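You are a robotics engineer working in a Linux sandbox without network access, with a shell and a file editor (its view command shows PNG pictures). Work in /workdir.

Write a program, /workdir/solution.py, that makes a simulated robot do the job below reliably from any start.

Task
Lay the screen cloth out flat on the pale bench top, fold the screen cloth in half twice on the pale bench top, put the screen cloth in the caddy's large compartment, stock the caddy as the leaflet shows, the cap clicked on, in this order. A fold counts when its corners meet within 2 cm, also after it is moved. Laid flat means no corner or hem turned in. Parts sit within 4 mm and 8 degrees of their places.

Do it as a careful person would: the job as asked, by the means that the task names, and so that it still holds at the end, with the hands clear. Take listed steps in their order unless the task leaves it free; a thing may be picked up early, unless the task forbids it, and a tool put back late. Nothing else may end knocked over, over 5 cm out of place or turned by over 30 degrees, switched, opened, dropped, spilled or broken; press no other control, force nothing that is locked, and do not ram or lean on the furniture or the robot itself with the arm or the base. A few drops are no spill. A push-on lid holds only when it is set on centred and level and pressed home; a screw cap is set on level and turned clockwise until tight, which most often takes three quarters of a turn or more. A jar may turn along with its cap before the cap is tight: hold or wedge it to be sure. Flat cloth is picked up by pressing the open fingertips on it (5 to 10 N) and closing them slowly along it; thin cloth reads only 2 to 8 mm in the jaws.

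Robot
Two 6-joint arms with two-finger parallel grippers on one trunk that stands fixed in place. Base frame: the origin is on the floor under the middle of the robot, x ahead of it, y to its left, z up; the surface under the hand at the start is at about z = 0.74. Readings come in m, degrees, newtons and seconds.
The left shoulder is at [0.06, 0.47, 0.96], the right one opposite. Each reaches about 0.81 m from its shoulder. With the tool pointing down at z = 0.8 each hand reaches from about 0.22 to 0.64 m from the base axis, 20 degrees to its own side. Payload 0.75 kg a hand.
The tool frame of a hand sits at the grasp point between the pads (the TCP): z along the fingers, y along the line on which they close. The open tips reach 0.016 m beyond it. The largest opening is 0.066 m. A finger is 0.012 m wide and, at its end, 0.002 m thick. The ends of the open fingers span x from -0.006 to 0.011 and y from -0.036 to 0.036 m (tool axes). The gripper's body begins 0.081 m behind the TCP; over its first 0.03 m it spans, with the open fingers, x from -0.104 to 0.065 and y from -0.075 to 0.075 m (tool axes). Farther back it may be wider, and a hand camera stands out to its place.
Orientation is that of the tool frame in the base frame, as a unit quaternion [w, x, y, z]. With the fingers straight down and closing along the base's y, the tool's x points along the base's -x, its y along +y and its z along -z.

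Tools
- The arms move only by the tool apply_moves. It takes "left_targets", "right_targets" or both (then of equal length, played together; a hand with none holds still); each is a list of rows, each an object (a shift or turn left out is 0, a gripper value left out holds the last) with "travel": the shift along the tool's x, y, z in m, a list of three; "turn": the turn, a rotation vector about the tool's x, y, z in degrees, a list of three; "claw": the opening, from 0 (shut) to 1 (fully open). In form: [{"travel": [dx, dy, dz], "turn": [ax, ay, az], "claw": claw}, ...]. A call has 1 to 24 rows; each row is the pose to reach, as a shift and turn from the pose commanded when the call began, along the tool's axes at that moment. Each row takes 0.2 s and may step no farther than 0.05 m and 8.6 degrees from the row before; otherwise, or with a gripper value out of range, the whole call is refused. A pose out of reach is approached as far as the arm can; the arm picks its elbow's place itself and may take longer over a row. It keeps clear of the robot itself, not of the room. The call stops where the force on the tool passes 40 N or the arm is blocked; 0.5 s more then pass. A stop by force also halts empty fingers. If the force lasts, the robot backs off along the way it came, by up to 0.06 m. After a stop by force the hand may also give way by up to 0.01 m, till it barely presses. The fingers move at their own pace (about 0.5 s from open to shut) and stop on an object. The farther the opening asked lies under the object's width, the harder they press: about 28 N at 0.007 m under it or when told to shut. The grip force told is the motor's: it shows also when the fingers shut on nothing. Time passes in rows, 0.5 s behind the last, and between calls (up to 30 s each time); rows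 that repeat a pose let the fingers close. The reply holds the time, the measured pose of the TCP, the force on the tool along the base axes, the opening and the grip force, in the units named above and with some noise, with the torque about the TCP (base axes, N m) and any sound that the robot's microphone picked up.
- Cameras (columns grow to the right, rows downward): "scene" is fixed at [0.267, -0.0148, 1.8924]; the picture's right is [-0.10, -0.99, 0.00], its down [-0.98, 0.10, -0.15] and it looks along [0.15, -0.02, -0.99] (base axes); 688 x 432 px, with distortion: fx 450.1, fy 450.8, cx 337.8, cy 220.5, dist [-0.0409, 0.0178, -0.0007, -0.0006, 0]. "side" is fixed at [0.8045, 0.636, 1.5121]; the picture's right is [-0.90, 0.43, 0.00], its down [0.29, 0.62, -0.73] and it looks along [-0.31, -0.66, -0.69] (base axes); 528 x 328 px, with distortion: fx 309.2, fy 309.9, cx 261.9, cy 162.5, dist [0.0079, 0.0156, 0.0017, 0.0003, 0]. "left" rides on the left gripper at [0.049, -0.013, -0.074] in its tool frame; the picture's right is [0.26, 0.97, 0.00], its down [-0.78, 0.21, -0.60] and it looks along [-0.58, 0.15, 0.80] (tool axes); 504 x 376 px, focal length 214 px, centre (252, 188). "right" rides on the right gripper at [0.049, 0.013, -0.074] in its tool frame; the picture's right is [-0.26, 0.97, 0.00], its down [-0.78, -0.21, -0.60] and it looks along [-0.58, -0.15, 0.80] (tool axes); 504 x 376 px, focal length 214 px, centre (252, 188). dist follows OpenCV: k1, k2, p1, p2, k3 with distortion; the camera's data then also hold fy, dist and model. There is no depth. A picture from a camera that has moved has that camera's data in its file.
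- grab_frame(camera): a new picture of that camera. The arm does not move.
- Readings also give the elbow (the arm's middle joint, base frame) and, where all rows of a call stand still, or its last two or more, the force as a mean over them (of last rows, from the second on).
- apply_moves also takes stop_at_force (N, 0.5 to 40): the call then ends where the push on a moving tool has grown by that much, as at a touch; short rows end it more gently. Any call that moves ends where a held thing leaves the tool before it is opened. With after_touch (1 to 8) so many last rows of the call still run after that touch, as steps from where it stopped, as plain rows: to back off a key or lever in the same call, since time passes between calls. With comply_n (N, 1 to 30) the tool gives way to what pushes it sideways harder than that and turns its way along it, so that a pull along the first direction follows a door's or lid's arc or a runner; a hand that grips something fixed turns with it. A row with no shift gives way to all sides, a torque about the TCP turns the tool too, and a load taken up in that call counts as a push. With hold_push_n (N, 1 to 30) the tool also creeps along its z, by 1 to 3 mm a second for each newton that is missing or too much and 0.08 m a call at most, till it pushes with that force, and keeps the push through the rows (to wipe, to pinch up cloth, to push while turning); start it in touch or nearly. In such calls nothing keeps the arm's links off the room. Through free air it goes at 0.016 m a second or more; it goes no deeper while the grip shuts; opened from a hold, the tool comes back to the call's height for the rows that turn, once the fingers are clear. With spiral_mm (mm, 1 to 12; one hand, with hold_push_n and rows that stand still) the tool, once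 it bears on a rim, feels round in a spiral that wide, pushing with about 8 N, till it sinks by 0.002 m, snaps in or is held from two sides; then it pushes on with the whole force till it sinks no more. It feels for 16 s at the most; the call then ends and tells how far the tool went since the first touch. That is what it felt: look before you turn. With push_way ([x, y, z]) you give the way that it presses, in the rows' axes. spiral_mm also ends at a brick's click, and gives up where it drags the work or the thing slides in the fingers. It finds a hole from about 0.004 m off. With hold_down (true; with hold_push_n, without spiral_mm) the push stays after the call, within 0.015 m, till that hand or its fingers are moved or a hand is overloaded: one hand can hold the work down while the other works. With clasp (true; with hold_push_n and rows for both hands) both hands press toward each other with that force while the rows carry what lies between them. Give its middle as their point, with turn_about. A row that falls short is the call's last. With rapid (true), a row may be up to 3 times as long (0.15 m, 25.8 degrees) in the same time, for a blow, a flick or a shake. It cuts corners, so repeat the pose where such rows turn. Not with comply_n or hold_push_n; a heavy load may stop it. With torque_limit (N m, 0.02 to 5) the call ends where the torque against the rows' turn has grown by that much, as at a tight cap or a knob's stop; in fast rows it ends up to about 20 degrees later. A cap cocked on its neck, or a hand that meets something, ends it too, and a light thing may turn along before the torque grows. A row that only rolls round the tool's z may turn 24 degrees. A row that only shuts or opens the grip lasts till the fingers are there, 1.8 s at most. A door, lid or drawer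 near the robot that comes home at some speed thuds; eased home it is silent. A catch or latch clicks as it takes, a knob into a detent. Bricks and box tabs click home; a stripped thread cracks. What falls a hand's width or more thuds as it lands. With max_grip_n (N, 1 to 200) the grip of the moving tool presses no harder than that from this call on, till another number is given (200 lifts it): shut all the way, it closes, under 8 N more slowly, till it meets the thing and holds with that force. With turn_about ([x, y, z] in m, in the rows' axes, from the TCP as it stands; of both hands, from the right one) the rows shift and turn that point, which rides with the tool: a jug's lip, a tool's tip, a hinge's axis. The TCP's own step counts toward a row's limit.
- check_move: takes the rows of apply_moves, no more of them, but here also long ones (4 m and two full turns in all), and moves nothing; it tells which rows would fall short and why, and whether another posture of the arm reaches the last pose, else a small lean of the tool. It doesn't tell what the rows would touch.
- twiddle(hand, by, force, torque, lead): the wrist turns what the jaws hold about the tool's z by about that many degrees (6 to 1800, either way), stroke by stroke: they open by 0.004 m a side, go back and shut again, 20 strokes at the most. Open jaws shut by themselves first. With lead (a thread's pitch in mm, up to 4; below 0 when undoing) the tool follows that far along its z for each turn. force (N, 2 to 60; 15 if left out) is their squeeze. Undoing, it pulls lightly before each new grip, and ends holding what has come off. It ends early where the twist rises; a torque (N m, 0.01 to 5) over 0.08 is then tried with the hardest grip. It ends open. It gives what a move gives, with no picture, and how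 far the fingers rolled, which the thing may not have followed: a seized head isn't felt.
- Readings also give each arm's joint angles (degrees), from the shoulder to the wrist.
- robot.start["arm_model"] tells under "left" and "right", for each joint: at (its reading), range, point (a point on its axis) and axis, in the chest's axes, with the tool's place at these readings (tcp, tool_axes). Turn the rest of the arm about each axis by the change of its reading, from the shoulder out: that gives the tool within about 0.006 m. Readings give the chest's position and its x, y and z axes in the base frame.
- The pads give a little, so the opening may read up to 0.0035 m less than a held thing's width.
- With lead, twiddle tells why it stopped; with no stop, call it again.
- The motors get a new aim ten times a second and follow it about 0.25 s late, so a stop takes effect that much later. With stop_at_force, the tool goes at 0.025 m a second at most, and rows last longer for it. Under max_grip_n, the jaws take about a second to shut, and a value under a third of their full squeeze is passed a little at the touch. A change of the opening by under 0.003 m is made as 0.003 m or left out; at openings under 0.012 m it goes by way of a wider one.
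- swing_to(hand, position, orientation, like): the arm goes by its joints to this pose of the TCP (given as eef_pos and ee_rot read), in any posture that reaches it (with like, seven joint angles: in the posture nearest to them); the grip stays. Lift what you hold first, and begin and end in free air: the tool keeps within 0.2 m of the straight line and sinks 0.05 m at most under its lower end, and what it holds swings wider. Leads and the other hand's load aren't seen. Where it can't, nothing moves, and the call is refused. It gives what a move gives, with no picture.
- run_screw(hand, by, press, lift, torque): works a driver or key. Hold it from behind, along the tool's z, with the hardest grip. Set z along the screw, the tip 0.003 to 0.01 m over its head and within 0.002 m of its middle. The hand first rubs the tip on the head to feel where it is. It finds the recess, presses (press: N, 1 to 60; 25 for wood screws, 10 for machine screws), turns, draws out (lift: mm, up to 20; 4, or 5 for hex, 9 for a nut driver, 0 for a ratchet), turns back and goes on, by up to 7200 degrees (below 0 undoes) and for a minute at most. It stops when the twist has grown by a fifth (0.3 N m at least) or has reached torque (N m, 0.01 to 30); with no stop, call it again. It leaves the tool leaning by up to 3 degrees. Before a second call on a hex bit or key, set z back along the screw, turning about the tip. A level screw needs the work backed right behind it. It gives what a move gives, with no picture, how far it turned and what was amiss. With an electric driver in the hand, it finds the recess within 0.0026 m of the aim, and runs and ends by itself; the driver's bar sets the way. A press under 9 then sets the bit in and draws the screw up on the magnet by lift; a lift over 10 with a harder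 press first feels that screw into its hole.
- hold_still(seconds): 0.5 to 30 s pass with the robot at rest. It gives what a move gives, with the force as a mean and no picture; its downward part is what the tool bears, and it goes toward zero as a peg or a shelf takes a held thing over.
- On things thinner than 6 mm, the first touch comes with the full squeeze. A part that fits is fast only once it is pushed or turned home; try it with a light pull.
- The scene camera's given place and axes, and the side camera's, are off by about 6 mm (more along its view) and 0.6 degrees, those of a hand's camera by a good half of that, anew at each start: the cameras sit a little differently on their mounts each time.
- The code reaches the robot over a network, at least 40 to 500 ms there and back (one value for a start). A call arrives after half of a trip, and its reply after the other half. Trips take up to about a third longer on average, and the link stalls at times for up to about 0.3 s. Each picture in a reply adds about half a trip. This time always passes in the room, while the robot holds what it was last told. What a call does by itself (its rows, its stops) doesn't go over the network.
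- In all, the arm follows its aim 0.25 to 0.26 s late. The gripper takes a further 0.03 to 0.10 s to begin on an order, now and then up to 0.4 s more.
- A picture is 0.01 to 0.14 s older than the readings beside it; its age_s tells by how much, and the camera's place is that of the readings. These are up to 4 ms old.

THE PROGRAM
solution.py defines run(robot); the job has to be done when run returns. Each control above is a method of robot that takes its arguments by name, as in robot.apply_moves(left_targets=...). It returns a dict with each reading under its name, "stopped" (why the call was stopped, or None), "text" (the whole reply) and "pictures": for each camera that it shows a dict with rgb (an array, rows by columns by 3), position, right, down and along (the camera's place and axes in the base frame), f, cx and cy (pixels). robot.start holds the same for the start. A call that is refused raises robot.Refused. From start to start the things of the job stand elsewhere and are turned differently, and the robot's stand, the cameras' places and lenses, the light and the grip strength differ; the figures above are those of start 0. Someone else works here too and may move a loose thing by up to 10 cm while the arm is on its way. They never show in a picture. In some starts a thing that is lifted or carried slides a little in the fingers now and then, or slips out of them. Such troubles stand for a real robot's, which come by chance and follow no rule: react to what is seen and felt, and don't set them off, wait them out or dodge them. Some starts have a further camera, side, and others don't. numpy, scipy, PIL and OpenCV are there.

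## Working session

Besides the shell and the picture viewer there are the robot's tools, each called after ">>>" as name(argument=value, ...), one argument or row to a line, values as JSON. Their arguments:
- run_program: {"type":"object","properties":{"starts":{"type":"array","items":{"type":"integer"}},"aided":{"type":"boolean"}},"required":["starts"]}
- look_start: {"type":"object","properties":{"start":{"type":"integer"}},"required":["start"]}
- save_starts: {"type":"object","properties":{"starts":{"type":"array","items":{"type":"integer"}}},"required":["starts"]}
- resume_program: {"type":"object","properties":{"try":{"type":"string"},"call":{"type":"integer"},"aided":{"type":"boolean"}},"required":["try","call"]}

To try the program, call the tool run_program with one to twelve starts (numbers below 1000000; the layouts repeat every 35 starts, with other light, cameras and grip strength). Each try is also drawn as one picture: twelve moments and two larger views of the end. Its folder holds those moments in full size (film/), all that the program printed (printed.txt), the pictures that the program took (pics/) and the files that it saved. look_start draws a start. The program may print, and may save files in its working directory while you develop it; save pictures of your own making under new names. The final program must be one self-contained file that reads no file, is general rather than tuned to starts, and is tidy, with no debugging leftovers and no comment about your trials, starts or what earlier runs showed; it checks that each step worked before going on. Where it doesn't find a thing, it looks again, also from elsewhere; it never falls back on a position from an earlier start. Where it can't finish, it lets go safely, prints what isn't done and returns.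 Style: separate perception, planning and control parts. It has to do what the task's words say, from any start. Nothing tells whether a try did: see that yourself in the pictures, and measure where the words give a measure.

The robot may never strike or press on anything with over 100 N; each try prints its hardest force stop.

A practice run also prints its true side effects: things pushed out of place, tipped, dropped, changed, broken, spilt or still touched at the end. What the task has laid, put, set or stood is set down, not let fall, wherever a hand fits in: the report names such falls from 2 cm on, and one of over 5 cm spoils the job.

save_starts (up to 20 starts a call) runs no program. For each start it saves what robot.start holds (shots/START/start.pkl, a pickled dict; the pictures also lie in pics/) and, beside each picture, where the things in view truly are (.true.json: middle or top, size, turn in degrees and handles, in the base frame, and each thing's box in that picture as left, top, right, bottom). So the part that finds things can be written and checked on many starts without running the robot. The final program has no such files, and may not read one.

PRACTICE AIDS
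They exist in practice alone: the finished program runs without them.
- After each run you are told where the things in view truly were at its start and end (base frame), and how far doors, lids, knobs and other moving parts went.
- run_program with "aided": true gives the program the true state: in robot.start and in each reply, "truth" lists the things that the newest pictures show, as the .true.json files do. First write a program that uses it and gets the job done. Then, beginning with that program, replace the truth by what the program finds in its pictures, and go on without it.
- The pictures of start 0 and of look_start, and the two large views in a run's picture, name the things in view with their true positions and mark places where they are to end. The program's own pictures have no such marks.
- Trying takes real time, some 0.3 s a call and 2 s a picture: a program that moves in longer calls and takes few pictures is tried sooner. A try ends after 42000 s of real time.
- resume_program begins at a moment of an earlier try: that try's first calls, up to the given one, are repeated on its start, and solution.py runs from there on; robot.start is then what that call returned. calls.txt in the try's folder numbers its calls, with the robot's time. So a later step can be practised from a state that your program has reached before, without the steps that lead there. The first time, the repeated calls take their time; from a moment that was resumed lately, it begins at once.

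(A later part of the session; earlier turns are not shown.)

```bash
cd /workdir/dev; cat > e1.py <<'EOF'
from ed import *
rep('21_calibration.py','''            guess = errors[side].camera_pose(view.joints)
            guesses = grain.search(view, guess) if len(fixes) < 3 else [guess]
            tries = [fix for fix in (grain.register(view, pose) for pose in guesses) if trusted(fix)]
            if tries:
''','''            guess = errors[side].camera_pose(view.joints)
            for fix in fixes[-1:]:
                guess = pose_moved(guess, pose_difference(fix.pose, errors[side].camera_pose(fix.view.joints)))
            tries = list(filter(trusted, [grain.register(view, guess)]))
            if len(fixes) < 2 or not tries or tries[0].match < 0.7:
                tries += filter(trusted, (grain.register(view, pose) for pose in grain.search(view, guess)))
            if tries:
''')
EOF
python3 e1.py; python3 build.py; time python3 cal.py 067_start56 | tail -45; cat ../src/62_part_jobs.py
```

```text
/009_left.png 0.21 [-0.23  1.99 16.3   0.33  2.22 -1.05] wood 0.32
/009_left.png 0.92 [20.33 -5.31 -0.58  0.71 -1.65  2.23] wood 0.32
/009_left.png 0.91 [19.7  -5.4  -1.17  0.69 -1.78  2.22] wood 0.32
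/009_left.png 0.93 [20.33 -5.21 -0.26  0.68 -1.62  2.21] wood 0.32
/012_left.png 0.87 [17.12 -1.75 -1.87  0.85 -2.05  2.53] wood 0.40
/012_left.png 0.87 [17.08 -1.83 -1.92  0.86 -2.06  2.54] wood 0.40
/012_left.png 0.87 [16.7  -2.21 -2.11  0.89 -2.13  2.55] wood 0.40
/012_left.png 0.88 [16.65 -2.19 -2.15  0.88 -2.14  2.55] wood 0.40
/014_left.png 0.9 [18.01 -5.53 -2.91  0.39 -1.36  2.3 ] wood 0.40
/017_left.png 0.89 [23.5  -2.68 -0.19  1.25 -1.51  1.97] wood 0.43
/021_left.png 0.89 [19.06 -0.07  3.28  1.4  -0.89  2.  ] wood 0.48
/023_left.png 0.89 [19.45 -4.1   3.63  1.16 -0.64  1.92] wood 0.40
/026_left.png 0.85 [20.81 -3.9  -6.53  0.17 -1.69  1.95] wood 0.38
/030_left.png 0.88 [19.16  4.21  2.66  1.51 -1.92  2.3 ] wood 0.33
034_right.png 0.94 [25.45  3.33 -4.72  0.26  1.71  1.19] wood 0.39
034_right.png 0.94 [25.6   3.39 -4.51  0.25  1.74  1.19] wood 0.39
034_right.png 0.93 [25.6   3.31 -4.49  0.26  1.74  1.19] wood 0.39
034_right.png 0.94 [25.13  3.69 -5.05  0.21  1.64  1.18] wood 0.39
036_right.png 0.87 [27.4  -0.16 -2.76  0.34  1.88  1.69] wood 0.49
036_right.png 0.87 [27.4  -0.16 -2.76  0.34  1.88  1.69] wood 0.49
036_right.png 0.87 [27.54  0.01 -2.68  0.3   1.91  1.7 ] wood 0.49
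036_right.png 0.86 [26.49 -0.07 -3.19  0.32  1.71  1.66] wood 0.49
039_right.png 0.83 [27.2  -0.99 -1.97  0.23  1.33  1.65] wood 0.47
041_right.png 0.87 [26.17  4.22 -0.    1.78  1.85  1.71] wood 0.49
044_right.png 0.9 [25.85  1.15 -3.49  1.63  1.15  1.32] wood 0.35
046_right.png 0.91 [26.6   3.92 -3.96  0.87  1.38  0.84] wood 0.49
049_right.png 0.81 [29.56  5.96 -1.53  0.53  1.63  0.97] wood 0.48
053_right.png 0.87 [24.81  4.58 -3.64  1.14  1.66  1.45] wood 0.39
/009_left.png 0.91 [-4.1  -7.19  0.76  0.65 -1.43  1.75] wood 0.32
/012_left.png 0.87 [-6.92 -5.43 -1.68  0.75 -1.8   2.05] wood 0.40
/014_left.png 0.9 [-6.33 -8.68 -0.93  0.3  -0.86  1.8 ] wood 0.40
/017_left.png 0.88 [-0.38 -5.68 -0.14  1.21 -1.26  1.52] wood 0.43
/021_left.png 0.88 [-3.2  -3.15  2.76  1.29 -0.69  1.51] wood 0.48
/023_left.png 0.89 [-3.34 -5.18  2.98  1.   -0.59  1.37] wood 0.40
/026_left.png 0.86 [-4.48 -6.69 -4.48  0.08 -1.34  1.47] wood 0.38
/030_left.png 0.87 [-3.59  0.46  2.31  1.42 -1.64  1.85] wood 0.33
034_right.png 0.94 [-0.83 -0.99 -2.63  0.31  2.05  0.78] wood 0.39
036_right.png 0.87 [ 1.76 -4.82 -2.37  0.42  2.17  1.29] wood 0.49
039_right.png 0.83 [ 1.71 -5.34 -1.28  0.22  1.65  1.21] wood 0.47
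041_right.png 0.86 [-0.24 -1.58 -0.34  1.7   2.13  1.3 ] wood 0.49
044_right.png 0.91 [-2.94 -4.25 -4.33  1.7   1.29  0.93] wood 0.35
046_right.png 0.91 [-1.62 -1.41 -2.56  0.89  1.63  0.41] wood 0.49
049_right.png 0.8 [ 2.75  0.66 -1.97  0.51  1.8   0.52] wood 0.48
053_right.png 0.87 [-1.81 -1.52 -3.72  1.22  1.94  1.02] wood 0.39
3.7404719661977497


# ======================================================================================
# The job: clearing room and stocking the caddy
# ======================================================================================

STOCKING_ORDER = (BOTTLE, CAP, BRUSH, TUBE, BULB)
SEARCH_POSES = [("left", 5, 0.33), ("left", 5, 0.5), ("left", 35, 0.5), ("left", 45, 0.34),
                ("right", 55, 0.4), ("right", 35, 0.5), ("right", 5, 0.42), ("right", -15, 0.3)]


def survey(rig, bench):
    """Look at the whole bench with the arms out of the way."""
    rig.stow(*SIDES)
    bench.update(rig.look("scene", 2))


def hand_views(rig, z=0.97):
    """Pictures of the bench from the hands' cameras, one at a time."""
    for side, azimuth, reach in SEARCH_POSES:
        rig.fetch(side, polar_pose(side, azimuth, reach, z), FULL_OPENING)
        yield rig.look(side)


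def find_bench(rig, scene):
    """The bench with the caddy and the tray on it; what the scene camera does not show, the hands' cameras look for."""
    bench, views = Bench(scene), hand_views(rig, 1.05)
    while not (bench.caddy and bench.tray):
        view = next(views, None)
        if view is None:
            raise Trouble("the caddy and the tray cannot both be found")
        bench.update_boxes(view, only_missing=True)
        survey(rig, bench)
    return bench


def search(rig, bench, part):
    """If it is not known where a part is, look for it from above and then with the hands' cameras."""
    if part not in bench.loose:
        survey(rig, bench)
    return part in bench.loose or any(bench.update_from_hand(view, part) for view in hand_views(rig))


def locate(rig, bench, part):
    if not search(rig, bench, part):
        raise Trouble(f"the {part.name} cannot be found")
    return bench.loose[part]


def handle(rig, bench, part, plan, finish):
    """Take a part and finish with it as told. After a mishap, stand it somewhere if it is still held."""
    handler = Handler(rig, bench, part, plan)
    try:
        handler.take()
        finish(handler)
        return True
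    except Mishap as mishap:
        log('MISHAP', mishap)  #D
        bench.failed[part].append(plan)
        rescue(handler)
        return False


def rescue(handler):
    """Stand a held part on a free spot close by; failing that, lower it where it is."""
    errors, part = handler.arm.errors, handler.part
    try:
        if handler.held and handler.view:
            here = handler.held.carried(handler.grip, handler.arm.goal).foot
            handler.go_to(handler.arm.goal.shifted(UP * max(OVER_CADDY_Z - here[2], 0.035 * (part is CAP))))
            for spot in free_spots(handler.bench, part, [], lambda spots: length(spots - here[:2])):
                for _, yaw in grasps(errors, spot, handler.plan.lean, narrow_opening(part), handler.bench.solids()):
                    handler.plan = replace(handler.plan, put_yaw=yaw)
                    if can_turn(errors, handler.arm.goal, handler.pose_for(at_height(spot.foot, CARRY_Z))):
                        return handler.set_down(spot.foot)
    except Mishap as mishap:
        log('MISHAP in rescue', mishap)  #D
    try:
        if handler.held:
            handler.lower(handler.arm.pose.tip[2] - BENCH_Z)
    except Mishap:
        pass
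    handler.let_go()


def shift_part(rig, bench, part, keep_out, cost):
    """Bring a part to the cheapest free spot that a hand can reach; False if there is no way."""
    plan = plan_shift(rig.errors, bench, locate(rig, bench, part), keep_out, cost)
    if plan:
        handle(rig, bench, part, plan, Handler.stand_up if plan.goal.standing else Handler.lay_down)
    return plan is not None


def make_way(rig, bench, part, keep_out):
    """Move the nearest neighbour of a part that no hand can get at."""
    here = bench.loose[part].middle[:2]
    apart = {other: length(sighting.middle[:2] - here) for other, sighting in bench.loose.items() if other is not part}
    return any(shift_part(rig, bench, other, keep_out + [Solid(here, 0, radius=0.17)], lambda spots: length(spots - here))
               for other in sorted(apart, key=lambda other: (other is BRUSH, apart[other])) if apart[other] < 0.16)


def clear_room(rig, bench):
    """Stand the parts aside that are in the way of the work on the cloth. One that the cloth covers has to wait."""
    left_out, patience = [], {part: len(plans) + 2 for part, plans in bench.failed.items()}
    for _ in range(12):
        survey(rig, bench)
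        in_way = [part for part in bench.in_the_way() if part not in left_out and len(bench.failed[part]) < patience[part]]
        if not in_way:
            break
        part = max(in_way, key=lambda part: bench.loose[part].middle[1])
        here, keep_out = bench.loose[part].middle[:2], [bench.work_area(0.09)]
        no_nearer = [Solid(here - [0, 1], 0, half=(1, 1.05))]
        if not (shift_part(rig, bench, part, keep_out, lambda spots: length(spots - here) - spots[:, 1])
                or shift_part(rig, bench, part, no_nearer, lambda spots: length(spots - SHOULDER["left"][:2]))):
            left_out.append(part)


def stock_part(rig, bench, part):
    """Put one part in its place, by way of the middle of the bench if the right hand cannot reach it."""
    relay = lambda spots: length(spots - [bench.corner[0] + 0.14, -0.06])
    for _ in range(12):
        survey(rig, bench)
        sighting, rig.heard = locate(rig, bench, part), ""
        plan = sighting.standing and plan_transfer(rig.errors["right"], bench, sighting, [bench.seat(part)], bench.failed[part])
        if plan and plan.cost < 8:
            if handle(rig, bench, part, plan, Handler.put_on_bottle if part is CAP else Handler.seat):
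                seen = bench.in_seat(rig.look("right"), part)
                if seen:
                    if part is CAP:
                        click_cap(rig, seen)
                    return bench.seated.append(part)
        elif not shift_part(rig, bench, part, [], relay) and not make_way(rig, bench, part, []):
            raise Trouble(f"no hand can get at the {part.name}")
    raise Trouble(f"the {part.name} could not be put in its place")


def click_cap(rig, cap):
    if "snap" not in rig.heard and not any(press_cap(rig, cap.at(CAP.height)) for _ in range(3)):
        raise Trouble("the cap does not click on")


def still_seated(rig, bench, part):
    """Look at a part in the caddy from above, from up to three sides."""
    place = bench.seat(part).foot[:2]
    for turn in (0, -35, 35):
        yaw = heading(place - SHOULDER["right"][:2]) + turn
        pose = reaching(rig.arms["right"].errors, at_height(place - 0.01 * direction(yaw), SAFE_Z), yaw)
        if pose:
            rig.fetch("right", pose, FULL_OPENING)
            if bench.in_seat(rig.look("right"), part):
                return True
    return False


def stock_caddy(rig, bench):
    """Put all the parts in their places, then see that they are all still there."""
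    for _ in range(3):
        for part in STOCKING_ORDER:
            if part not in bench.seated:
                stock_part(rig, bench, part)
                log('STOCKED', part.name)  #D
        for part in STOCKING_ORDER[::-1]:
            under_cap = part is BOTTLE and CAP in bench.seated
            if not under_cap and not still_seated(rig, bench, part):
                bench.seated.remove(part)
        if len(bench.seated) == len(STOCKING_ORDER):
            return
    raise Trouble("the parts do not stay in their places")
real	0m12.043s
user	0m12.509s
sys	0m0.531s
```

```bash
cd /workdir/dev; cat sum6.py; python3 sum6.py 067 | cut -c1-1500
```

```text
# whole history: sum6.py RUN [v]
import sys,glob,re
V=len(sys.argv)>2
for d in sorted(glob.glob('/workdir/runs/%s_start*'%sys.argv[1]),key=lambda s:int(s.split('start')[1])):
    out=[]; act=''; gap=[]
    if V and d.split('start')[1] not in sys.argv[2:] and sys.argv[2]!='v': continue
    for l in open(d+'/log.txt'):
        if re.match(r'\S*(Error|Trouble|Mishap)',l): out.append(l.strip()[:70])
        m=re.match(r'\[(\d+) t(\d+)\] (.*)',l)
        if not m: continue
        r=m[3]
        if r.startswith('DID'):
            w=r.split(); act+={'shallow':'S','deep':'D','strip':'1:','pull':'p','slide':'sl'}.get(w[1],w[1])+(w[2][0] if w[1] in('shallow','deep') else '')
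        elif k:=re.match('MISHAP (fold it in half again|fold it in half|put it in the caddy) (.*)',r):
            if 'does not lie' not in k[2]: out.append('X%s(%s)'%({21:'F2',15:'F1',19:'C'}[len(k[1])],k[2][-28:]))
        elif r.startswith('MISHAP'): act+='X'
        elif (k:=re.match(r'f(\d+) area ([\d.]+) .*miss \[(.*)\] *(FLAT)?',r)):
            a=float(k[2])
            if V: out.append('%s%s%.0f%s%s'%('#%s:'%k[1] if int(k[1])%10==0 else '',act,100*a,'/%.0f'%max(map(float,k[3].split(','))) if a>0.9 else '','F' if k[4] else ''))
            act=''
        elif r.startswith('LAYERS'): gap.append(re.search(r'max (\d+)',r)[1])
        elif k:=re.match(r'f\d+ corners .* gaps \[(.*)\] open',r): g=sorted(map(int,k[1].split(',')))
        elif k:=re.match('STEP (.*) (True|False)',r):
            n={'lay':'FLAT','put':'C'}.get(k[1][:3],'F2' if 'again' in k[1] else 'F1')
            out.append('%s@%s'%(n,m[2]) if n=='FLAT' else '%s%s%s'%(n,'+' if k[2]=='True' else '-',g[1] if n=='F1' else '>'.join(gap))); gap=[]
        elif r.startswith(('AGAIN','ALL STOCKED','END')): out.append(r[:60]+'@'+m[2])
    print(d.split('start')[1],'|',' '.join(out))
36 | FLAT@1338 F1-52 FLAT@2221 FLAT@2416 F1-36
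38 | FLAT@557 F1-5 FLAT@916 F1+5 F2+25>24 C+11 AGAIN@1111 FLAT@2370 F1+10 F2-28>29
39 | FLAT@762 F1+11 F2-74>74 FLAT@1997 F1+22 F2-34>34
40 | 
42 | FLAT@730 F1+11 F2+17>13 C+7 AGAIN@931 FLAT@1344 F1+10 F2-55>55 FLAT@2249 F1+22 F2-79>79
45 | 
48 | FLAT@504 F1+5 F2-16>15 FLAT@1385 F1+5 F2-40>40
49 | FLAT@543 F1+10 F2+21>21 C+22 AGAIN@747 FLAT@1366 F1+8 F2-45>45
52 | FLAT@390 F1+3 F2-43>43 FLAT@965 F1+8 F2-23>21 FLAT@2003 F1-22
54 | FLAT@980 F1+5 XF2(rs have not caught the ridge) FLAT@1473 F1+4 F2-20>15
56 | <run_path>.Trouble: the cameras could not be calibrated on the bench t
57 | FLAT@1292 F1+7 F2-21>21 FLAT@1961 F1+11 F2-85>85
```

```bash
cd /workdir/dev; python3 sum6.py 067 v | cut -c1-1500
```

```text
36 | #0:22 1:35 1:25 1:32 X32 X31 X32 1:22 X22 X22 #10:X22 1:21 1:22 X22 X22 X22 1:38 1:34 1:30 X30 #20:1:33 Sa46 St83 Da72 p89 p96/15 p97/14 p96/5F p98/10 sl95/6F #30:95/6F FLAT@1338 51 F1-52 51 Da34 X36 X39 Sa86 Dt71 p86 p88 #40:p88 p89 p90/14 p87 Dt59 p74 p86 p91/4 p92/5 p92/5 #50:p94/4 Da72 p78 p92/9 p95/6 p96/21 p97/8 p97/9 sl96/13 k95/8F #60:95/9 FLAT@2221 X95/8F p96/8F p97/10 p97/8F p96/10 p96/9 p97/11 k97/8F 97/8F FLAT@2416 #70:50 F1-36 50
38 | #0:27 1:24 1:40 Sa44 St77 Da74 p87 p97/7F p99/7F k99/5F #10:99/4F FLAT@557 50 F1-5 50 Da44 Sa69 X69 X72 Dt72 p87 p98/11 #20:k99/4F 98/4F FLAT@916 50 F1+5 25 26 F2+25>24 25 C+11 AGAIN@1111 25 1:35 Sa68 St82 #30:Da70 p87 p90 p90/17 p91/18 p91/20 p92/20 Dt77 p88 p95/18 #40:p96/20 p98/19 p99/21 k98/19 k98/19 Flip80 Da76 p91/23 p96/20 p97/20 #50:p99/21 k99/21 k98/13 Dt78 p97/15 p98/14 k98/14 k97/14 k97/12 Flip85 #60:Da74 p95/9 p98/9 k98/8F k97/7F k97/6F 97/6F FLAT@2370 49 F1+10 26 26 F2-28>29 #70:26
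39 | #0:23 1:32 St62 Sa49 St89 p88 p90/10 p88 p92/10 p88 #10:p93/14 Da73 p96/8 p98/9 k98/7F k98/6F 98/6F FLAT@762 50 F1+11 28 28 F2-74>74 #20:28 1:33 St36 Da25 Sa42 Da35 Sa46 St52 St54 X57 #30:Sa85 Dt74 p96/12 p99/13 k98/10 Da74 p96/11 p99/12 k98/8 Flip79 #40:Da74 p96/13 p98/12 k98/9 Dt78 p96/9 p97/9 p99/8F k98/6F 98/6F FLAT@1997 #50:50 F1+22 26 26 F2-34>34 26 1:51 X22 1:32 Sa17
40 | #0:X25 1:37 Sa49 St48 Sa46 1:28 Sa28 1:28 Sa37 St29 #10:Sa36 1:37 Sa34 1:27 Sa44 St74 Da72 p83 p90/18 p93/15 #20:p94/14 p95/19 p96/19 k96/17 k96/16 Da71 p93/18 p97/18 k96/16 k96/17 #30:Flip77 Dt72 p92/16 p89 p92/12 p97/17 sl96/17 k95/17 k95/16 Dt73 #40:p91/18 p92/18 p95/17 p96/18 p97/17 p97/17 k97/18 k96/13 Flip78 Da75 #50:p96/18 p98/16 k98/17 k97/14 Dt76 p95/15 p96/15 p98/14 k97/11 k97/13 #60:k96/10 Flip74 Da72 p94/11 p97/14 p98/14 k97/13 k97/12
42 | #0:25 1:33 St82 Da70 p80 p87 p92/17 p92/17 p93/16 p93/16 #10:Dt76 p96/13 p97/10 p96/10 p97/16 k97/8 k97/4F 97/4F FLAT@730 50 F1+11 25 #20:25 F2+17>13 25 C+7 AGAIN@931 25 1:32 Sa45 St46 St79 Da76 p85 p95/12 #30:p95/13 p97/13 p98/14 k98/6F 98/6F FLAT@1344 50 F1+10 25 25 F2-55>55 25 1:34 #40:X21 X21 X21 1:30 1:37 Sa45 Sa38 St37 Sa35 St86 #50:Dt72 p74 p89 p94/15 p95/14 p98/12 k97/11 k97/6F 97/6F FLAT@2249 48 F1+22 #60:28 28 F2-79>79 28
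45 | #0:23 1:38 Sa52 St73 Da60 p69 p72 p77 p85 p85 #10:p88 Dt74 p86 p93/20 p94/18 p94/17 p97/19 k97/19 Da77 p98/15 #20:p97/16 k97/18 Flip80 Dt78 p96/15 p97/20 p97/20 k97/19 Da78 p86 #30:p87 p87 Dt76 p96/16 k96/16 Flip79 Da74 p95/5 p96/11 p97/15 #40:p96/18 p97/25 k97/26 k97/26 Dt76 p94/14 p95/13 p96/15 Flip75 Da73 #50:p92/17 p93/28 p95/19 p96/26 p96/26 p97/27 Dt78 p96/17 p96/20 p97/19 #60:p97/19 k96/20 Flip74 Da74 p82 p86 p96/23 p97/22 k96/18
48 | #0:29 1:X29 Sa34 St85 X86 X86 Da76 p91/5 p98/6F p98/4F #10:p100/4F 100/4F FLAT@504 50 F1+5 26 26 F2-16>15 26 1:46 Sa50 St80 Da76 #20:p78 p76 p81 p82 p82 p83 Dt74 p84 p86 p87 #30:p90 p90/7 p91/7 Da77 p87 p96/7 p96/7F k96/6F 96/6F FLAT@1385 50 F1+5 #40:29 29 F2-40>40 29 1:31 Sa36 St44 Sa48 St43 Sa42 St44 #50:Sa45 St48 Sa45 St78 Sa89 Dt72 p89 p90/18 p91/20 p94/20 #60:k94/19 k94/8
49 | #0:31 St61 Sa56 St82 Da77 p92/5 p94/5 p98/6F 98/7F FLAT@543 48 F1+10 #10:26 26 F2+21>21 26 C+22 AGAIN@747 26 1:32 Sa44 St46 St39 Sa45 St96/6 #20:Da74 p71 p76 p78 Dt72 p88 p92/10 p97/4 p98/4F 98/5F FLAT@1366 #30:49 F1+8 26 26 F2-45>45 26 1:39 Sa46 St43 Sa45 St92/10 Da74 #40:p94/11 p94/15 p99/14 k99/13 k98/13 Flip79 Dt72 p90/14 p92/12 p96/12 #50:p98/12 Da75 p92/12 p94/9 p95/7 p97/8 k97/6
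52 | #0:31 Sa88 p95/5 p100/4F 100/4F FLAT@390 50 F1+3 26 26 F2-43>43 26 1:32 #10:St72 X73 Da70 p89 p96/9 p97/8 p98/8 p99/10 k99/5F 99/4F FLAT@965 #20:50 F1+8 26 26 F2-23>21 26 1:39 Sa77 Dt73 p92/5 p95/6 p96/9 #30:p98/16 k98/12 Da80 p86 p90/13 p88 p91/11 Dt73 p88 p97/14 #40:p99/13 k99/9 Flip80 Da73 p87 p99/11 k99/7F 99/7F FLAT@2003 50 F1-22 50 #50:Dt25 1:34 X35 X34 Sa49 St82
54 | #0:XX27 St80 Dt56 p70 p73 p72 p75 p77 p80 Da72 #10:p78 p84 p87 p85 p88 p91/5 Dt76 p93/4 Da77 p95/6 #20:p99/9 k99/7F 99/6F FLAT@980 49 F1+5 XF2(rs have not caught the ridge) 37 X37 Sa90/6 p85 p89 Dt76 #30:p89 p91/10 p94/4 p96/5F p100/4F 100/4F FLAT@1473 50 F1+4 26 26 F2-20>15 26 #40:1:44 Sa44 St45 Sa44 St39 Sa43 St40 St44 Sa45 1:28 #50:Sa31 Sa30 1:32
56 | <run_path>.Trouble: the cameras could not be calibrated on the bench t
57 | #0:XX23 1:36 X38 X37 X39 1:18 1:19 1:38 X37 St76 #10:Da74 p93/9 p96/9 p98/10 k97/10 Dt78 p85 p87 p95/12 p96/13 #20:p98/10 k97/10 Flip82 Da73 p91/7 p94/12 p95/7 k95/4 Dt78 p85 #30:p92/4 p98/8 p99/9 k99/7F 99/7F FLAT@1292 51 F1+7 25 26 F2-21>21 26 X25 #40:X19 1:29 Sa44 St81 Dt62 p65 p86 p88 p87 p90/12 #50:p92/5 Da79 p91/9 p99/6F 99/7F FLAT@1961 50 F1+11 29 29 F2-85>85 29 X29 #60:1:39 X40 X40 Sa68 1:41
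```

```bash
cd /workdir/dev; cat > zk.py <<'EOF'
# zk.py cols RUN start:f,f.. : zoom on the worst corner, with the true corner's offset (inward, z)
from a23 import *
from PIL import Image
cols=int(sys.argv[1]); ims=[]
for a in sys.argv[3:]:
    s,fs=a.split(':')
    for n in fs.split(','):
        f=glob.glob('/workdir/runs/%s_start%s/c*_f%s.pkl'%(sys.argv[2],s,n))[0]; b,V,d=loadc(f); F=b.cloth.full_corners(); miss=-b.cloth.depth(F); m=F[miss.argmax()]
        C=np.array(d['truth']['screen cloth']['own_corners']); k=length(C[:,:2]-m).argmin(); inw=unit(b.cloth.middle-m); mid=m+0.025*inw; g=Grid(mid-0.05,mid+0.05,0.0004)
        im=np.clip(cv2.remap(V.rgb.astype(np.float32),g.pixels(V,BENCH_Z+0.002),None,cv2.INTER_CUBIC),0,255).astype(np.uint8)[:250,:250].copy()
        cv2.circle(im,tuple(int(v) for v in g.index(C[k])[::-1]),3,(255,0,0),1)
        cv2.putText(im,'%s:%s c%d miss%.0f in%.0f z%.0f'%(s,n,k,1000*miss.max(),1000*(C[k,:2]-m)@inw,1000*C[k,2]-740),(3,12),0,.42,(0,0,255),1); ims.append(np.pad(im,((0,252-im.shape[0]),(0,252-im.shape[1]),(0,0))))
ims+=[0*ims[0]]*(-len(ims)%cols)
Image.fromarray(np.vstack([np.hstack(ims[i:i+cols]) for i in range(0,len(ims),cols)])).save('/workdir/view/a.png')
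EOF
rm -f ../view/a.png; python3 zk.py 7 067 40:22,24,29,38,46,47,52,53,57,60,65,67 45:17,21,27,34,43,55,61,68 38:42,44,51,52,55,58 39:33,34,38,43 52:31,41 49:44 57:14,21
```

```text
(no output)
```

View /workdir/view/a.png

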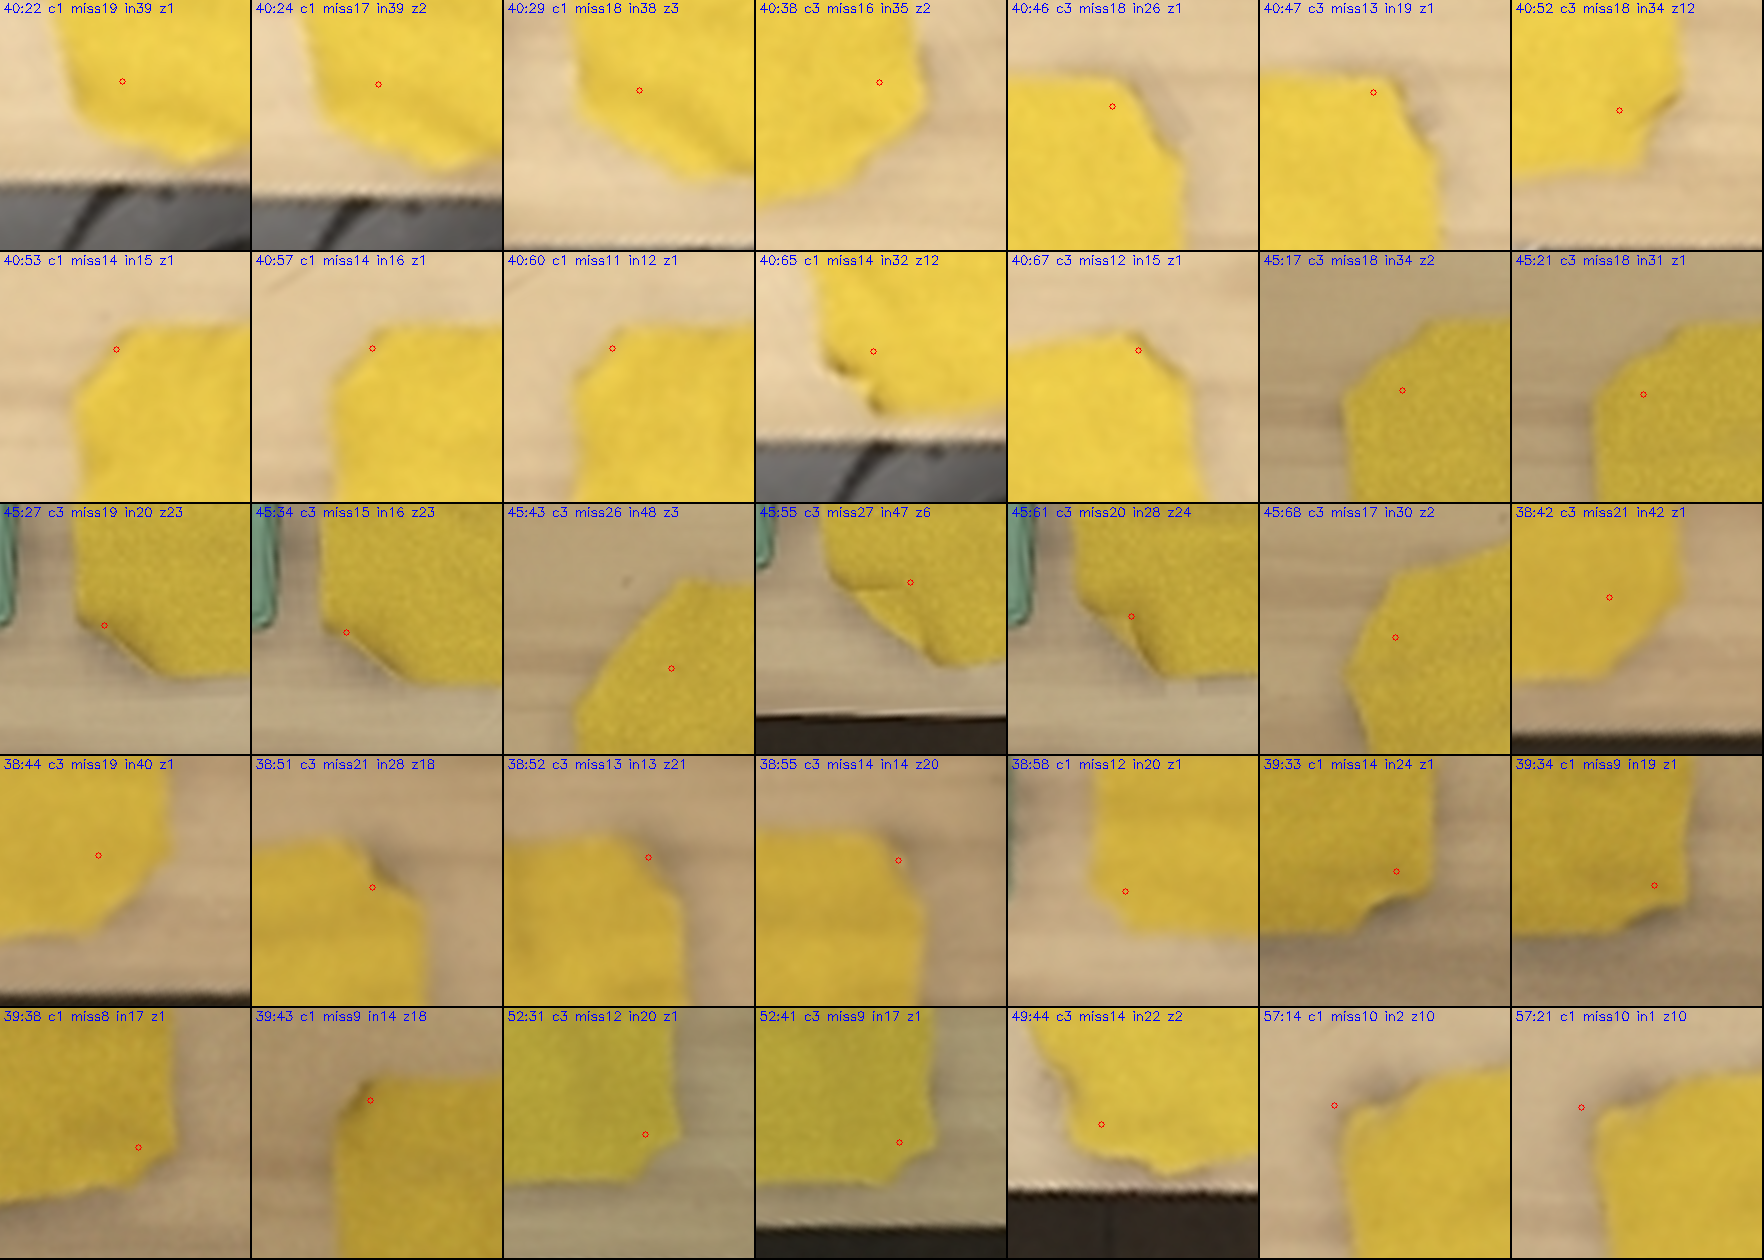

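```bash
cd /workdir/dev; cat > a40.py <<'EOF'
# which shallow pinches precede damaged corner tips
from a23 import *
import ast
for run in sys.argv[1:]:
  for d in sorted(glob.glob('/workdir/runs/%s_start*'%run),key=lambda s:int(s.split('start')[1])):
    ev={k:[] for k in range(4)}; last=None; pend=[]; seen={k:[] for k in range(4)}; nD=0
    def flush():
        if any(seen.values()):
            for k in (1,3): print(d[-11:],'c%d'%k,'%-22s'%seen[k][-3:],' '.join(ev[k]))
        for k in range(4): ev[k]=[]; seen[k]=[]
    for l in open(d+'/log.txt'):
        m=re.match(r'\[(\d+) t(\d+)\] (.*)',l)
        if not m: continue
        r=m[3]
        if k:=re.match(r'(f\d+) area',r):
            f=glob.glob(d+'/c*_%s.pkl'%k[1]); D=pickle.load(open(f[0],'rb')); o=Outline(D['outline']); C=np.array(D['truth']['screen cloth']['own_corners']); last=(o,C)
            if o.share>0.88 and nD<2 or o.share>0.88 and not seen[1]:
                F=o.full_corners()
                for j in range(4): q=F[length(F-C[j,:2]).argmin()]; seen[j].append(int(1000*(C[j,:2]-q)@unit(o.middle-q)))
        elif r.startswith('pinched') and last:
            P=ast.literal_eval(re.sub(r'np.float64\(([^)]*)\)',r'\1',r[8:])); o,C=last; pend=[]
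            for s,v in P.items():
                p=np.array(v[0])/1000
                for j in np.flatnonzero(length(C[:,:2]-p)<0.045):
                    w=C[j,:2]-p; ev[j].append('(%.0f a%.0f n%.0f w%.1f)'%(1000*length(w),abs(wrap(v[1]-heading(w),180)),abs(1000*w@direction(v[1]+90)),1000*v[3])); pend.append(j)
        elif r.startswith('DID'):
            w=r.split()
            if w[1] in('shallow','strip','deep','Flip'):
                for j in pend: ev[j][-1]=w[1][:2]+(w[-1] if w[1]=='shallow' else '')+ev[j][-1]
                pend=[]; nD+=w[1] in('deep','Flip')
        elif r.startswith('STEP lay'): flush(); nD=0
        elif r.startswith('STEP'):
            for k in range(4): ev[k]=[]; seen[k]=[]
    flush()
EOF
python3 a40.py 055 066 067 | cut -c1-250
```

```text
/055_start0 c1 [-2]                   st(27 a88 n27 w2.6) sh225(30 a26 n13 w3.5)
/055_start0 c3 [0]                    st(28 a87 n28 w2.2)
/055_start2 c1 [2, 1, 2]              st(41 a20 n14 w2.5) sh257(32 a62 n28 w7.6)
/055_start2 c3 [5, 3, 3]              sh257(41 a90 n41 w7.6)
/055_start5 c1 [4, 4, 4]              st(33 a2 n1 w2.7) sh251(20 a47 n15 w2.4) (25 a54 n20 w1.0) (25 a73 n24 w2.7)
/055_start5 c3 [19, 20, 15]           (14 a24 n6 w0.0) (30 a81 n30 w0.7)
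/055_start8 c1 [5, 1, 1]              sh236(28 a51 n21 w2.4)
/055_start8 c3 [4, 4, 4]              sh236(24 a35 n14 w2.4)
/055_start9 c1 [5, 0, 0]              st(37 a2 n1 w5.2) sh257(27 a58 n23 w2.9)
/055_start9 c3 [0, 1, 0]              sh257(21 a81 n21 w2.9)
055_start11 c1 [4, 2, 2]              (28 a90 n28 w1.0) (33 a88 n33 w0.2) (45 a56 n37 w3.6)
055_start11 c3 [-1, 0, 0]             st(27 a57 n23 w2.4) (28 a1 n1 w0.0)
055_start13 c1 [0, 1, 0]              (21 a5 n2 w0.0) sh286(35 a74 n34 w3.8)
055_start13 c3 [43, 44, 40]           sh286(34 a59 n29 w2.4) st(11 a68 n10 w2.4) sh228(6 a3 n0 w2.2) de(26 a58 n22 w2.4)
055_start15 c1 [0, 0, 0]              sh263(31 a72 n29 w2.6)
055_start15 c3 [-2, -2, -2]           
055_start16 c1 [4, 4, 3]              st(39 a3 n2 w3.6) sh205(29 a63 n26 w2.7)
055_start16 c3 [-2, -2, -2]           sh205(38 a13 n8 w2.7) sh254(20 a38 n12 w3.6)
055_start18 c1 [-7, -9, -9]           sh244(5 a36 n3 w2.5)
055_start18 c3 [18, 11, 7]            sh244(19 a67 n17 w2.5) de(43 a72 n41 w4.5)
055_start20 c1 [-2, -3, -3]           
055_start20 c3 [2, 1, 1]              sh217(31 a59 n26 w2.6)
055_start24 c1 [9]                    sh235(31 a27 n14 w3.4)
055_start24 c3 [5]                    sh220(35 a1 n1 w2.6) sh204(24 a44 n16 w2.3)
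/066_start6 c1 [29, 30, 10]           
/066_start6 c3 [-2, -2, -2]           sh244(30 a65 n27 w2.2) de(44 a66 n41 w2.9)
066_start12 c1 [17, 17, 17]           sh245(28 a27 n13 w2.3) (29 a11 n5 w0.0) (22 a4 n2 w0.0) (24 a5 n2 w0.0) sh236(21 a44 n15 w2.3) Fl(36 a85 n36 w5.8)
066_start12 c3 [0, 0, 0]              sh429(43 a47 n32 w3.8) st(42 a49 n32 w4.6) st(31 a2 n1 w2.3) (28 a10 n5 w2.0) (26 a10 n4 w2.0) (26 a9 n4 w2.0) sh274(27 a10 n5 w4.9)
066_start23 c1 [15, 16, 14]           sh324(24 a3 n1 w3.5) sh308(21 a3 n1 w3.5) sh225(17 a87 n17 w7.0) sh231(28 a80 n27 w7.0) de(37 a79 n36 w4.8) Fl(45 a55 n36 w2.2)
066_start23 c3 [-6, -7, -5]           st(36 a12 n7 w2.0) sh324(31 a7 n4 w2.6) st(29 a18 n9 w3.7) sh308(21 a70 n20 w4.2) sh208(16 a49 n12 w2.6) de(34 a70 n32 w2.2)
066_start25 c1 [9, 2, 1]              st(40 a74 n38 w1.3) sh259(19 a89 n19 w2.6)
066_start25 c3 [-2, -2, -2]           sh259(24 a18 n7 w2.6)
066_start26 c1 [-3, -3, -3]           (30 a60 n25 w0.7) (30 a63 n26 w1.3) (31 a61 n27 w0.0) sh256(30 a55 n25 w3.0) sh229(29 a72 n28 w3.0) sh229(30 a24 n12 w4.0) sh238(34 a89 n34 w3.3) sh244(30 a47 n22 w4.0) sh238(29 a49 n22 w4.0) sh248(30 a66 n28 w3.
066_start26 c3 [14, 10, 10]           (36 a15 n9 w0.7) (35 a17 n10 w1.3) (37 a16 n10 w0.0) sh229(22 a6 n2 w3.0) sh229(12 a61 n11 w4.0) sh238(12 a36 n7 w3.3) sh244(11 a52 n9 w4.0) sh238(11 a54 n9 w4.0) sh248(27 a67 n25 w3.3)
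066_start27 c1 [-7, -5, -5]           st(20 a2 n1 w3.5) sh234(32 a51 n25 w2.4)
066_start27 c3 [4, 4, 4]              sh234(43 a90 n43 w2.4)
066_start28 c1 [-2, -3, -2]           st(44 a56 n36 w2.1) sh225(32 a52 n25 w2.5)
066_start28 c3 [2, 4, 5]              sh225(15 a37 n9 w2.5) sh267(23 a69 n21 w2.3)
066_start28 c1 [29, 28]               sh286(29 a52 n23 w2.3)
066_start28 c3 [6, 5]                 sh286(24 a70 n23 w3.5)
066_start30 c1 [9, 6, 6]              st(25 a56 n20 w2.3) sh247(21 a61 n18 w2.6) Fl(44 a70 n42 w2.6) de(19 a28 n9 w4.3) sh243(26 a83 n25 w2.6)
066_start30 c3 [42, 46, 46]           de(11 a86 n11 w3.6) (6 a75 n5 w1.3) de(20 a68 n18 w2.0)
066_start31 c1 [14, 5, 5]             (41 a81 n41 w2.7) sh282(25 a53 n20 w6.1) de(27 a45 n19 w2.0)
066_start31 c3 [0, 0, 0]              (32 a24 n13 w0.0) sh282(32 a15 n8 w2.0) sh216(13 a76 n13 w6.5)
066_start31 c1 [18]                   
066_start31 c3 [-6]                   sh250(29 a72 n28 w2.4)
066_start31 c1 [8, 4, 4]              sh294(27 a2 n1 w2.7)
066_start31 c3 [-2, -2, -2]           
066_start32 c1 [13, 6, 5]             
066_start32 c3 [-2, -2, -2]           sh419(26 a79 n25 w30.8) sh212(27 a62 n23 w2.4) de(41 a75 n40 w3.2)
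066_start34 c1 [-3, -4, -4]           sh243(31 a71 n29 w2.9)
066_start34 c3 [21, 21, 20]           sh275(31 a5 n3 w3.0) sh243(33 a63 n29 w2.9)
067_start36 c1 [10, 9, 9]             st(34 a5 n3 w1.9) (34 a47 n25 w3.1) (29 a48 n21 w3.4) (39 a77 n38 w1.9) st(1 a62 n1 w2.5) sh252(42 a55 n35 w2.2)
067_start36 c3 [0, -4, -4]            st(7 a58 n6 w3.1) (33 a5 n3 w0.0) (33 a11 n6 w0.0) (35 a35 n20 w0.0) (30 a8 n4 w0.0) (36 a9 n6 w0.0) (42 a6 n4 w0.0) (31 a15 n8 w0.0) (37 a8 n5 w0.0) (43 a8 n6 w0.0) sh252(42 a56 n35 w2.2)
067_start36 c1 [5]                    (24 a55 n20 w0.0) sh261(23 a56 n19 w2.8)
067_start36 c3 [24]                   de(9 a0 n0 w6.5) (19 a79 n19 w4.7) (32 a76 n31 w1.9) sh261(37 a87 n37 w1.9)
067_start36 c1 [7, 6, 7]              
067_start36 c3 [2, 0, 0]              
067_start38 c1 [6, 1, 1]              st(22 a9 n4 w3.2) sh239(34 a64 n31 w2.2)
067_start38 c3 [0, 0, 0]              st(44 a29 n21 w3.1) de(26 a5 n2 w2.1)
067_start38 c1 [14]                   de(45 a72 n42 w2.3)
067_start38 c3 [-5]                   sh278(19 a6 n2 w1.8) (25 a78 n24 w6.1) (25 a89 n25 w2.7)
067_start38 c1 [6, 4, 6]              st(28 a5 n3 w8.6) de(33 a70 n31 w3.2) Fl(44 a76 n43 w9.6) de(42 a81 n42 w3.1)
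067_start38 c3 [37, 40, 40]           st(27 a8 n4 w8.6) sh284(26 a51 n20 w4.3) de(22 a87 n22 w5.9) de(28 a76 n27 w3.6) Fl(41 a77 n40 w3.6)
067_start39 c1 [-1, -1, -1]           sh286(30 a7 n4 w2.4) sh288(31 a17 n9 w2.6) sh272(31 a28 n14 w2.2)
067_start39 c3 [9, 2, 3]              st(28 a3 n2 w2.9) sh286(19 a72 n18 w4.0)
067_start39 c1 [20]                   sh233(41 a24 n17 w4.2) sh314(19 a34 n11 w3.3) de(26 a79 n25 w5.5) de(37 a88 n36 w2.2)
067_start39 c3 [2]                    de(40 a9 n6 w3.5) sh233(43 a7 n5 w2.4) sh281(27 a43 n19 w2.2) (37 a85 n37 w2.4) sh245(42 a78 n41 w2.6)
067_start40 c1 [39, 39, 38]           sh239(4 a1 n0 w4.3) sh252(22 a57 n18 w4.3) sh265(30 a46 n21 w2.2) Fl(14 a73 n13 w2.2) de(42 a88 n42 w7.6) Fl(45 a78 n44 w2.5)
067_start40 c3 [23, 23, 12]           sh239(14 a64 n13 w4.3) sh252(23 a13 n5 w4.3) sh265(25 a6 n3 w2.2) de(20 a41 n13 w2.2) de(40 a81 n39 w2.2) de(38 a65 n35 w5.0) de(34 a70 n32 w2.2)
067_start42 c1 [17, 18, 17]           sh245(33 a63 n29 w3.3) de(30 a69 n28 w1.5)
067_start42 c3 [7, 7, 5]              sh245(28 a8 n4 w3.3)
067_start42 c1 [-5, -6, -5]           st(24 a2 n1 w2.6) sh242(34 a46 n25 w3.7) sh227(39 a52 n31 w1.9)
067_start42 c3 [18, 8, 8]             st(21 a8 n3 w2.6) sh242(30 a63 n27 w3.7) sh227(29 a59 n25 w1.9) de(41 a68 n38 w3.0)
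067_start42 c1 [4, 3, 3]              st(17 a11 n3 w2.6) (40 a63 n36 w3.0) (36 a77 n35 w6.3) sh229(11 a78 n11 w2.6) sh232(40 a85 n40 w3.3) sh253(41 a55 n33 w2.2)
067_start42 c3 [-1, -1, -1]           st(37 a80 n37 w2.6) (28 a51 n22 w3.0) (25 a65 n23 w6.3) sh229(36 a31 n19 w2.6) sh253(18 a69 n16 w2.2)
067_start45 c1 [2]                    sh317(26 a12 n5 w5.3)
067_start45 c3 [32]                   st(41 a79 n41 w2.5) sh317(10 a68 n9 w2.1) sh234(33 a53 n27 w1.7) de(28 a76 n27 w2.9) de(16 a88 n16 w3.2) de(28 a63 n25 w2.3) Fl(24 a60 n21 w2.5) de(16 a70 n15 w2.1) de(25 a83 n25 w2.3)
067_start48 c1 [-3, -3, -3]           st(19 a83 n19 w3.7)
067_start48 c3 [3, 3, 3]              sh242(28 a73 n27 w2.8)
067_start48 c1 [3]                    st(22 a26 n10 w2.2) sh261(23 a67 n21 w2.5)
067_start48 c3 [-3]                   st(21 a10 n4 w2.2) sh261(19 a24 n8 w2.5) de(22 a47 n16 w2.2) de(41 a61 n36 w5.3)
067_start48 c1 [10, 4, 5]             st(17 a34 n10 w2.8) sh241(21 a31 n11 w4.7) sh236(28 a71 n26 w3.7) sh253(21 a56 n18 w4.0) sh249(36 a71 n34 w4.0) sh252(25 a52 n20 w2.8)
067_start48 c3 [31, 31, 4]            st(28 a44 n20 w2.8) sh241(11 a81 n11 w4.7) sh236(12 a9 n2 w3.7) sh253(13 a47 n9 w4.0) sh249(27 a31 n13 w4.0) sh252(33 a52 n26 w2.8) sh234(9 a59 n8 w2.2)
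067_start49 c1 [3, 4, 4]              
067_start49 c3 [1, 0, 0]              sh225(22 a21 n8 w2.5) sh256(33 a59 n28 w2.5)
067_start49 c1 [5]                    st(32 a1 n0 w2.8) sh232(30 a52 n23 w4.2) sh249(38 a58 n32 w4.5) sh246(43 a60 n37 w3.1)
067_start49 c3 [-2]                   st(30 a17 n9 w2.8) sh232(28 a27 n13 w4.2) sh249(40 a80 n39 w4.5)
067_start49 c1 [15, 15, 8]            st(27 a22 n10 w2.5) sh242(27 a68 n25 w3.6) sh243(20 a35 n12 w2.2) de(44 a87 n44 w2.5)
067_start49 c3 [21, 22, 22]           st(30 a77 n29 w2.5) sh242(24 a85 n24 w3.6) sh243(34 a48 n25 w2.2) Fl(25 a77 n25 w2.8)
067_start52 c1 [3, 2, 2]              
067_start52 c3 [-2, -2, -2]           sh234(31 a49 n24 w2.4)
067_start52 c1 [1, 1, 1]              st(28 a19 n9 w2.0) sh283(8 a41 n5 w3.1)
067_start52 c3 [13, 0, 0]             st(38 a84 n38 w2.0) sh283(30 a42 n20 w3.1) (37 a77 n36 w2.4) de(33 a62 n29 w10.2)
067_start52 c1 [-3, 0, 0]             st(23 a17 n7 w2.7)
067_start52 c3 [21, 26, 19]           st(21 a38 n13 w2.7) de(33 a74 n32 w5.1) de(38 a76 n37 w4.8)
067_start54 c1 [7]                    de(44 a58 n37 w1.9) de(44 a59 n38 w4.6)
067_start54 c3 [-5]                   sh225(29 a5 n3 w1.9)
067_start54 c1 [0, 1, 1]              (30 a4 n2 w0.0) sh280(27 a51 n21 w2.4)
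067_start54 c3 [-4, -2, -2]           sh280(24 a44 n16 w1.9)
067_start57 c1 [1, 2, 2]              (18 a18 n5 w3.2) (22 a37 n13 w0.0) (17 a9 n3 w1.9) st(22 a42 n15 w2.7) de(44 a81 n43 w3.0)
067_start57 c3 [8, 7, 6]              st(24 a59 n21 w1.9) (25 a14 n6 w2.4) (27 a13 n6 w2.7) (25 a6 n3 w2.2) st(35 a1 n1 w2.7) (29 a44 n20 w2.4) sh279(26 a28 n12 w2.7)
067_start57 c1 [8, 0]                 (36 a11 n7 w2.2) (37 a14 n9 w2.7) sh338(28 a9 n4 w2.4) sh261(33 a53 n27 w3.0)
067_start57 c3 [4, 3]                 (29 a8 n4 w2.2) (41 a3 n2 w2.7) sh338(37 a74 n35 w3.5)
```

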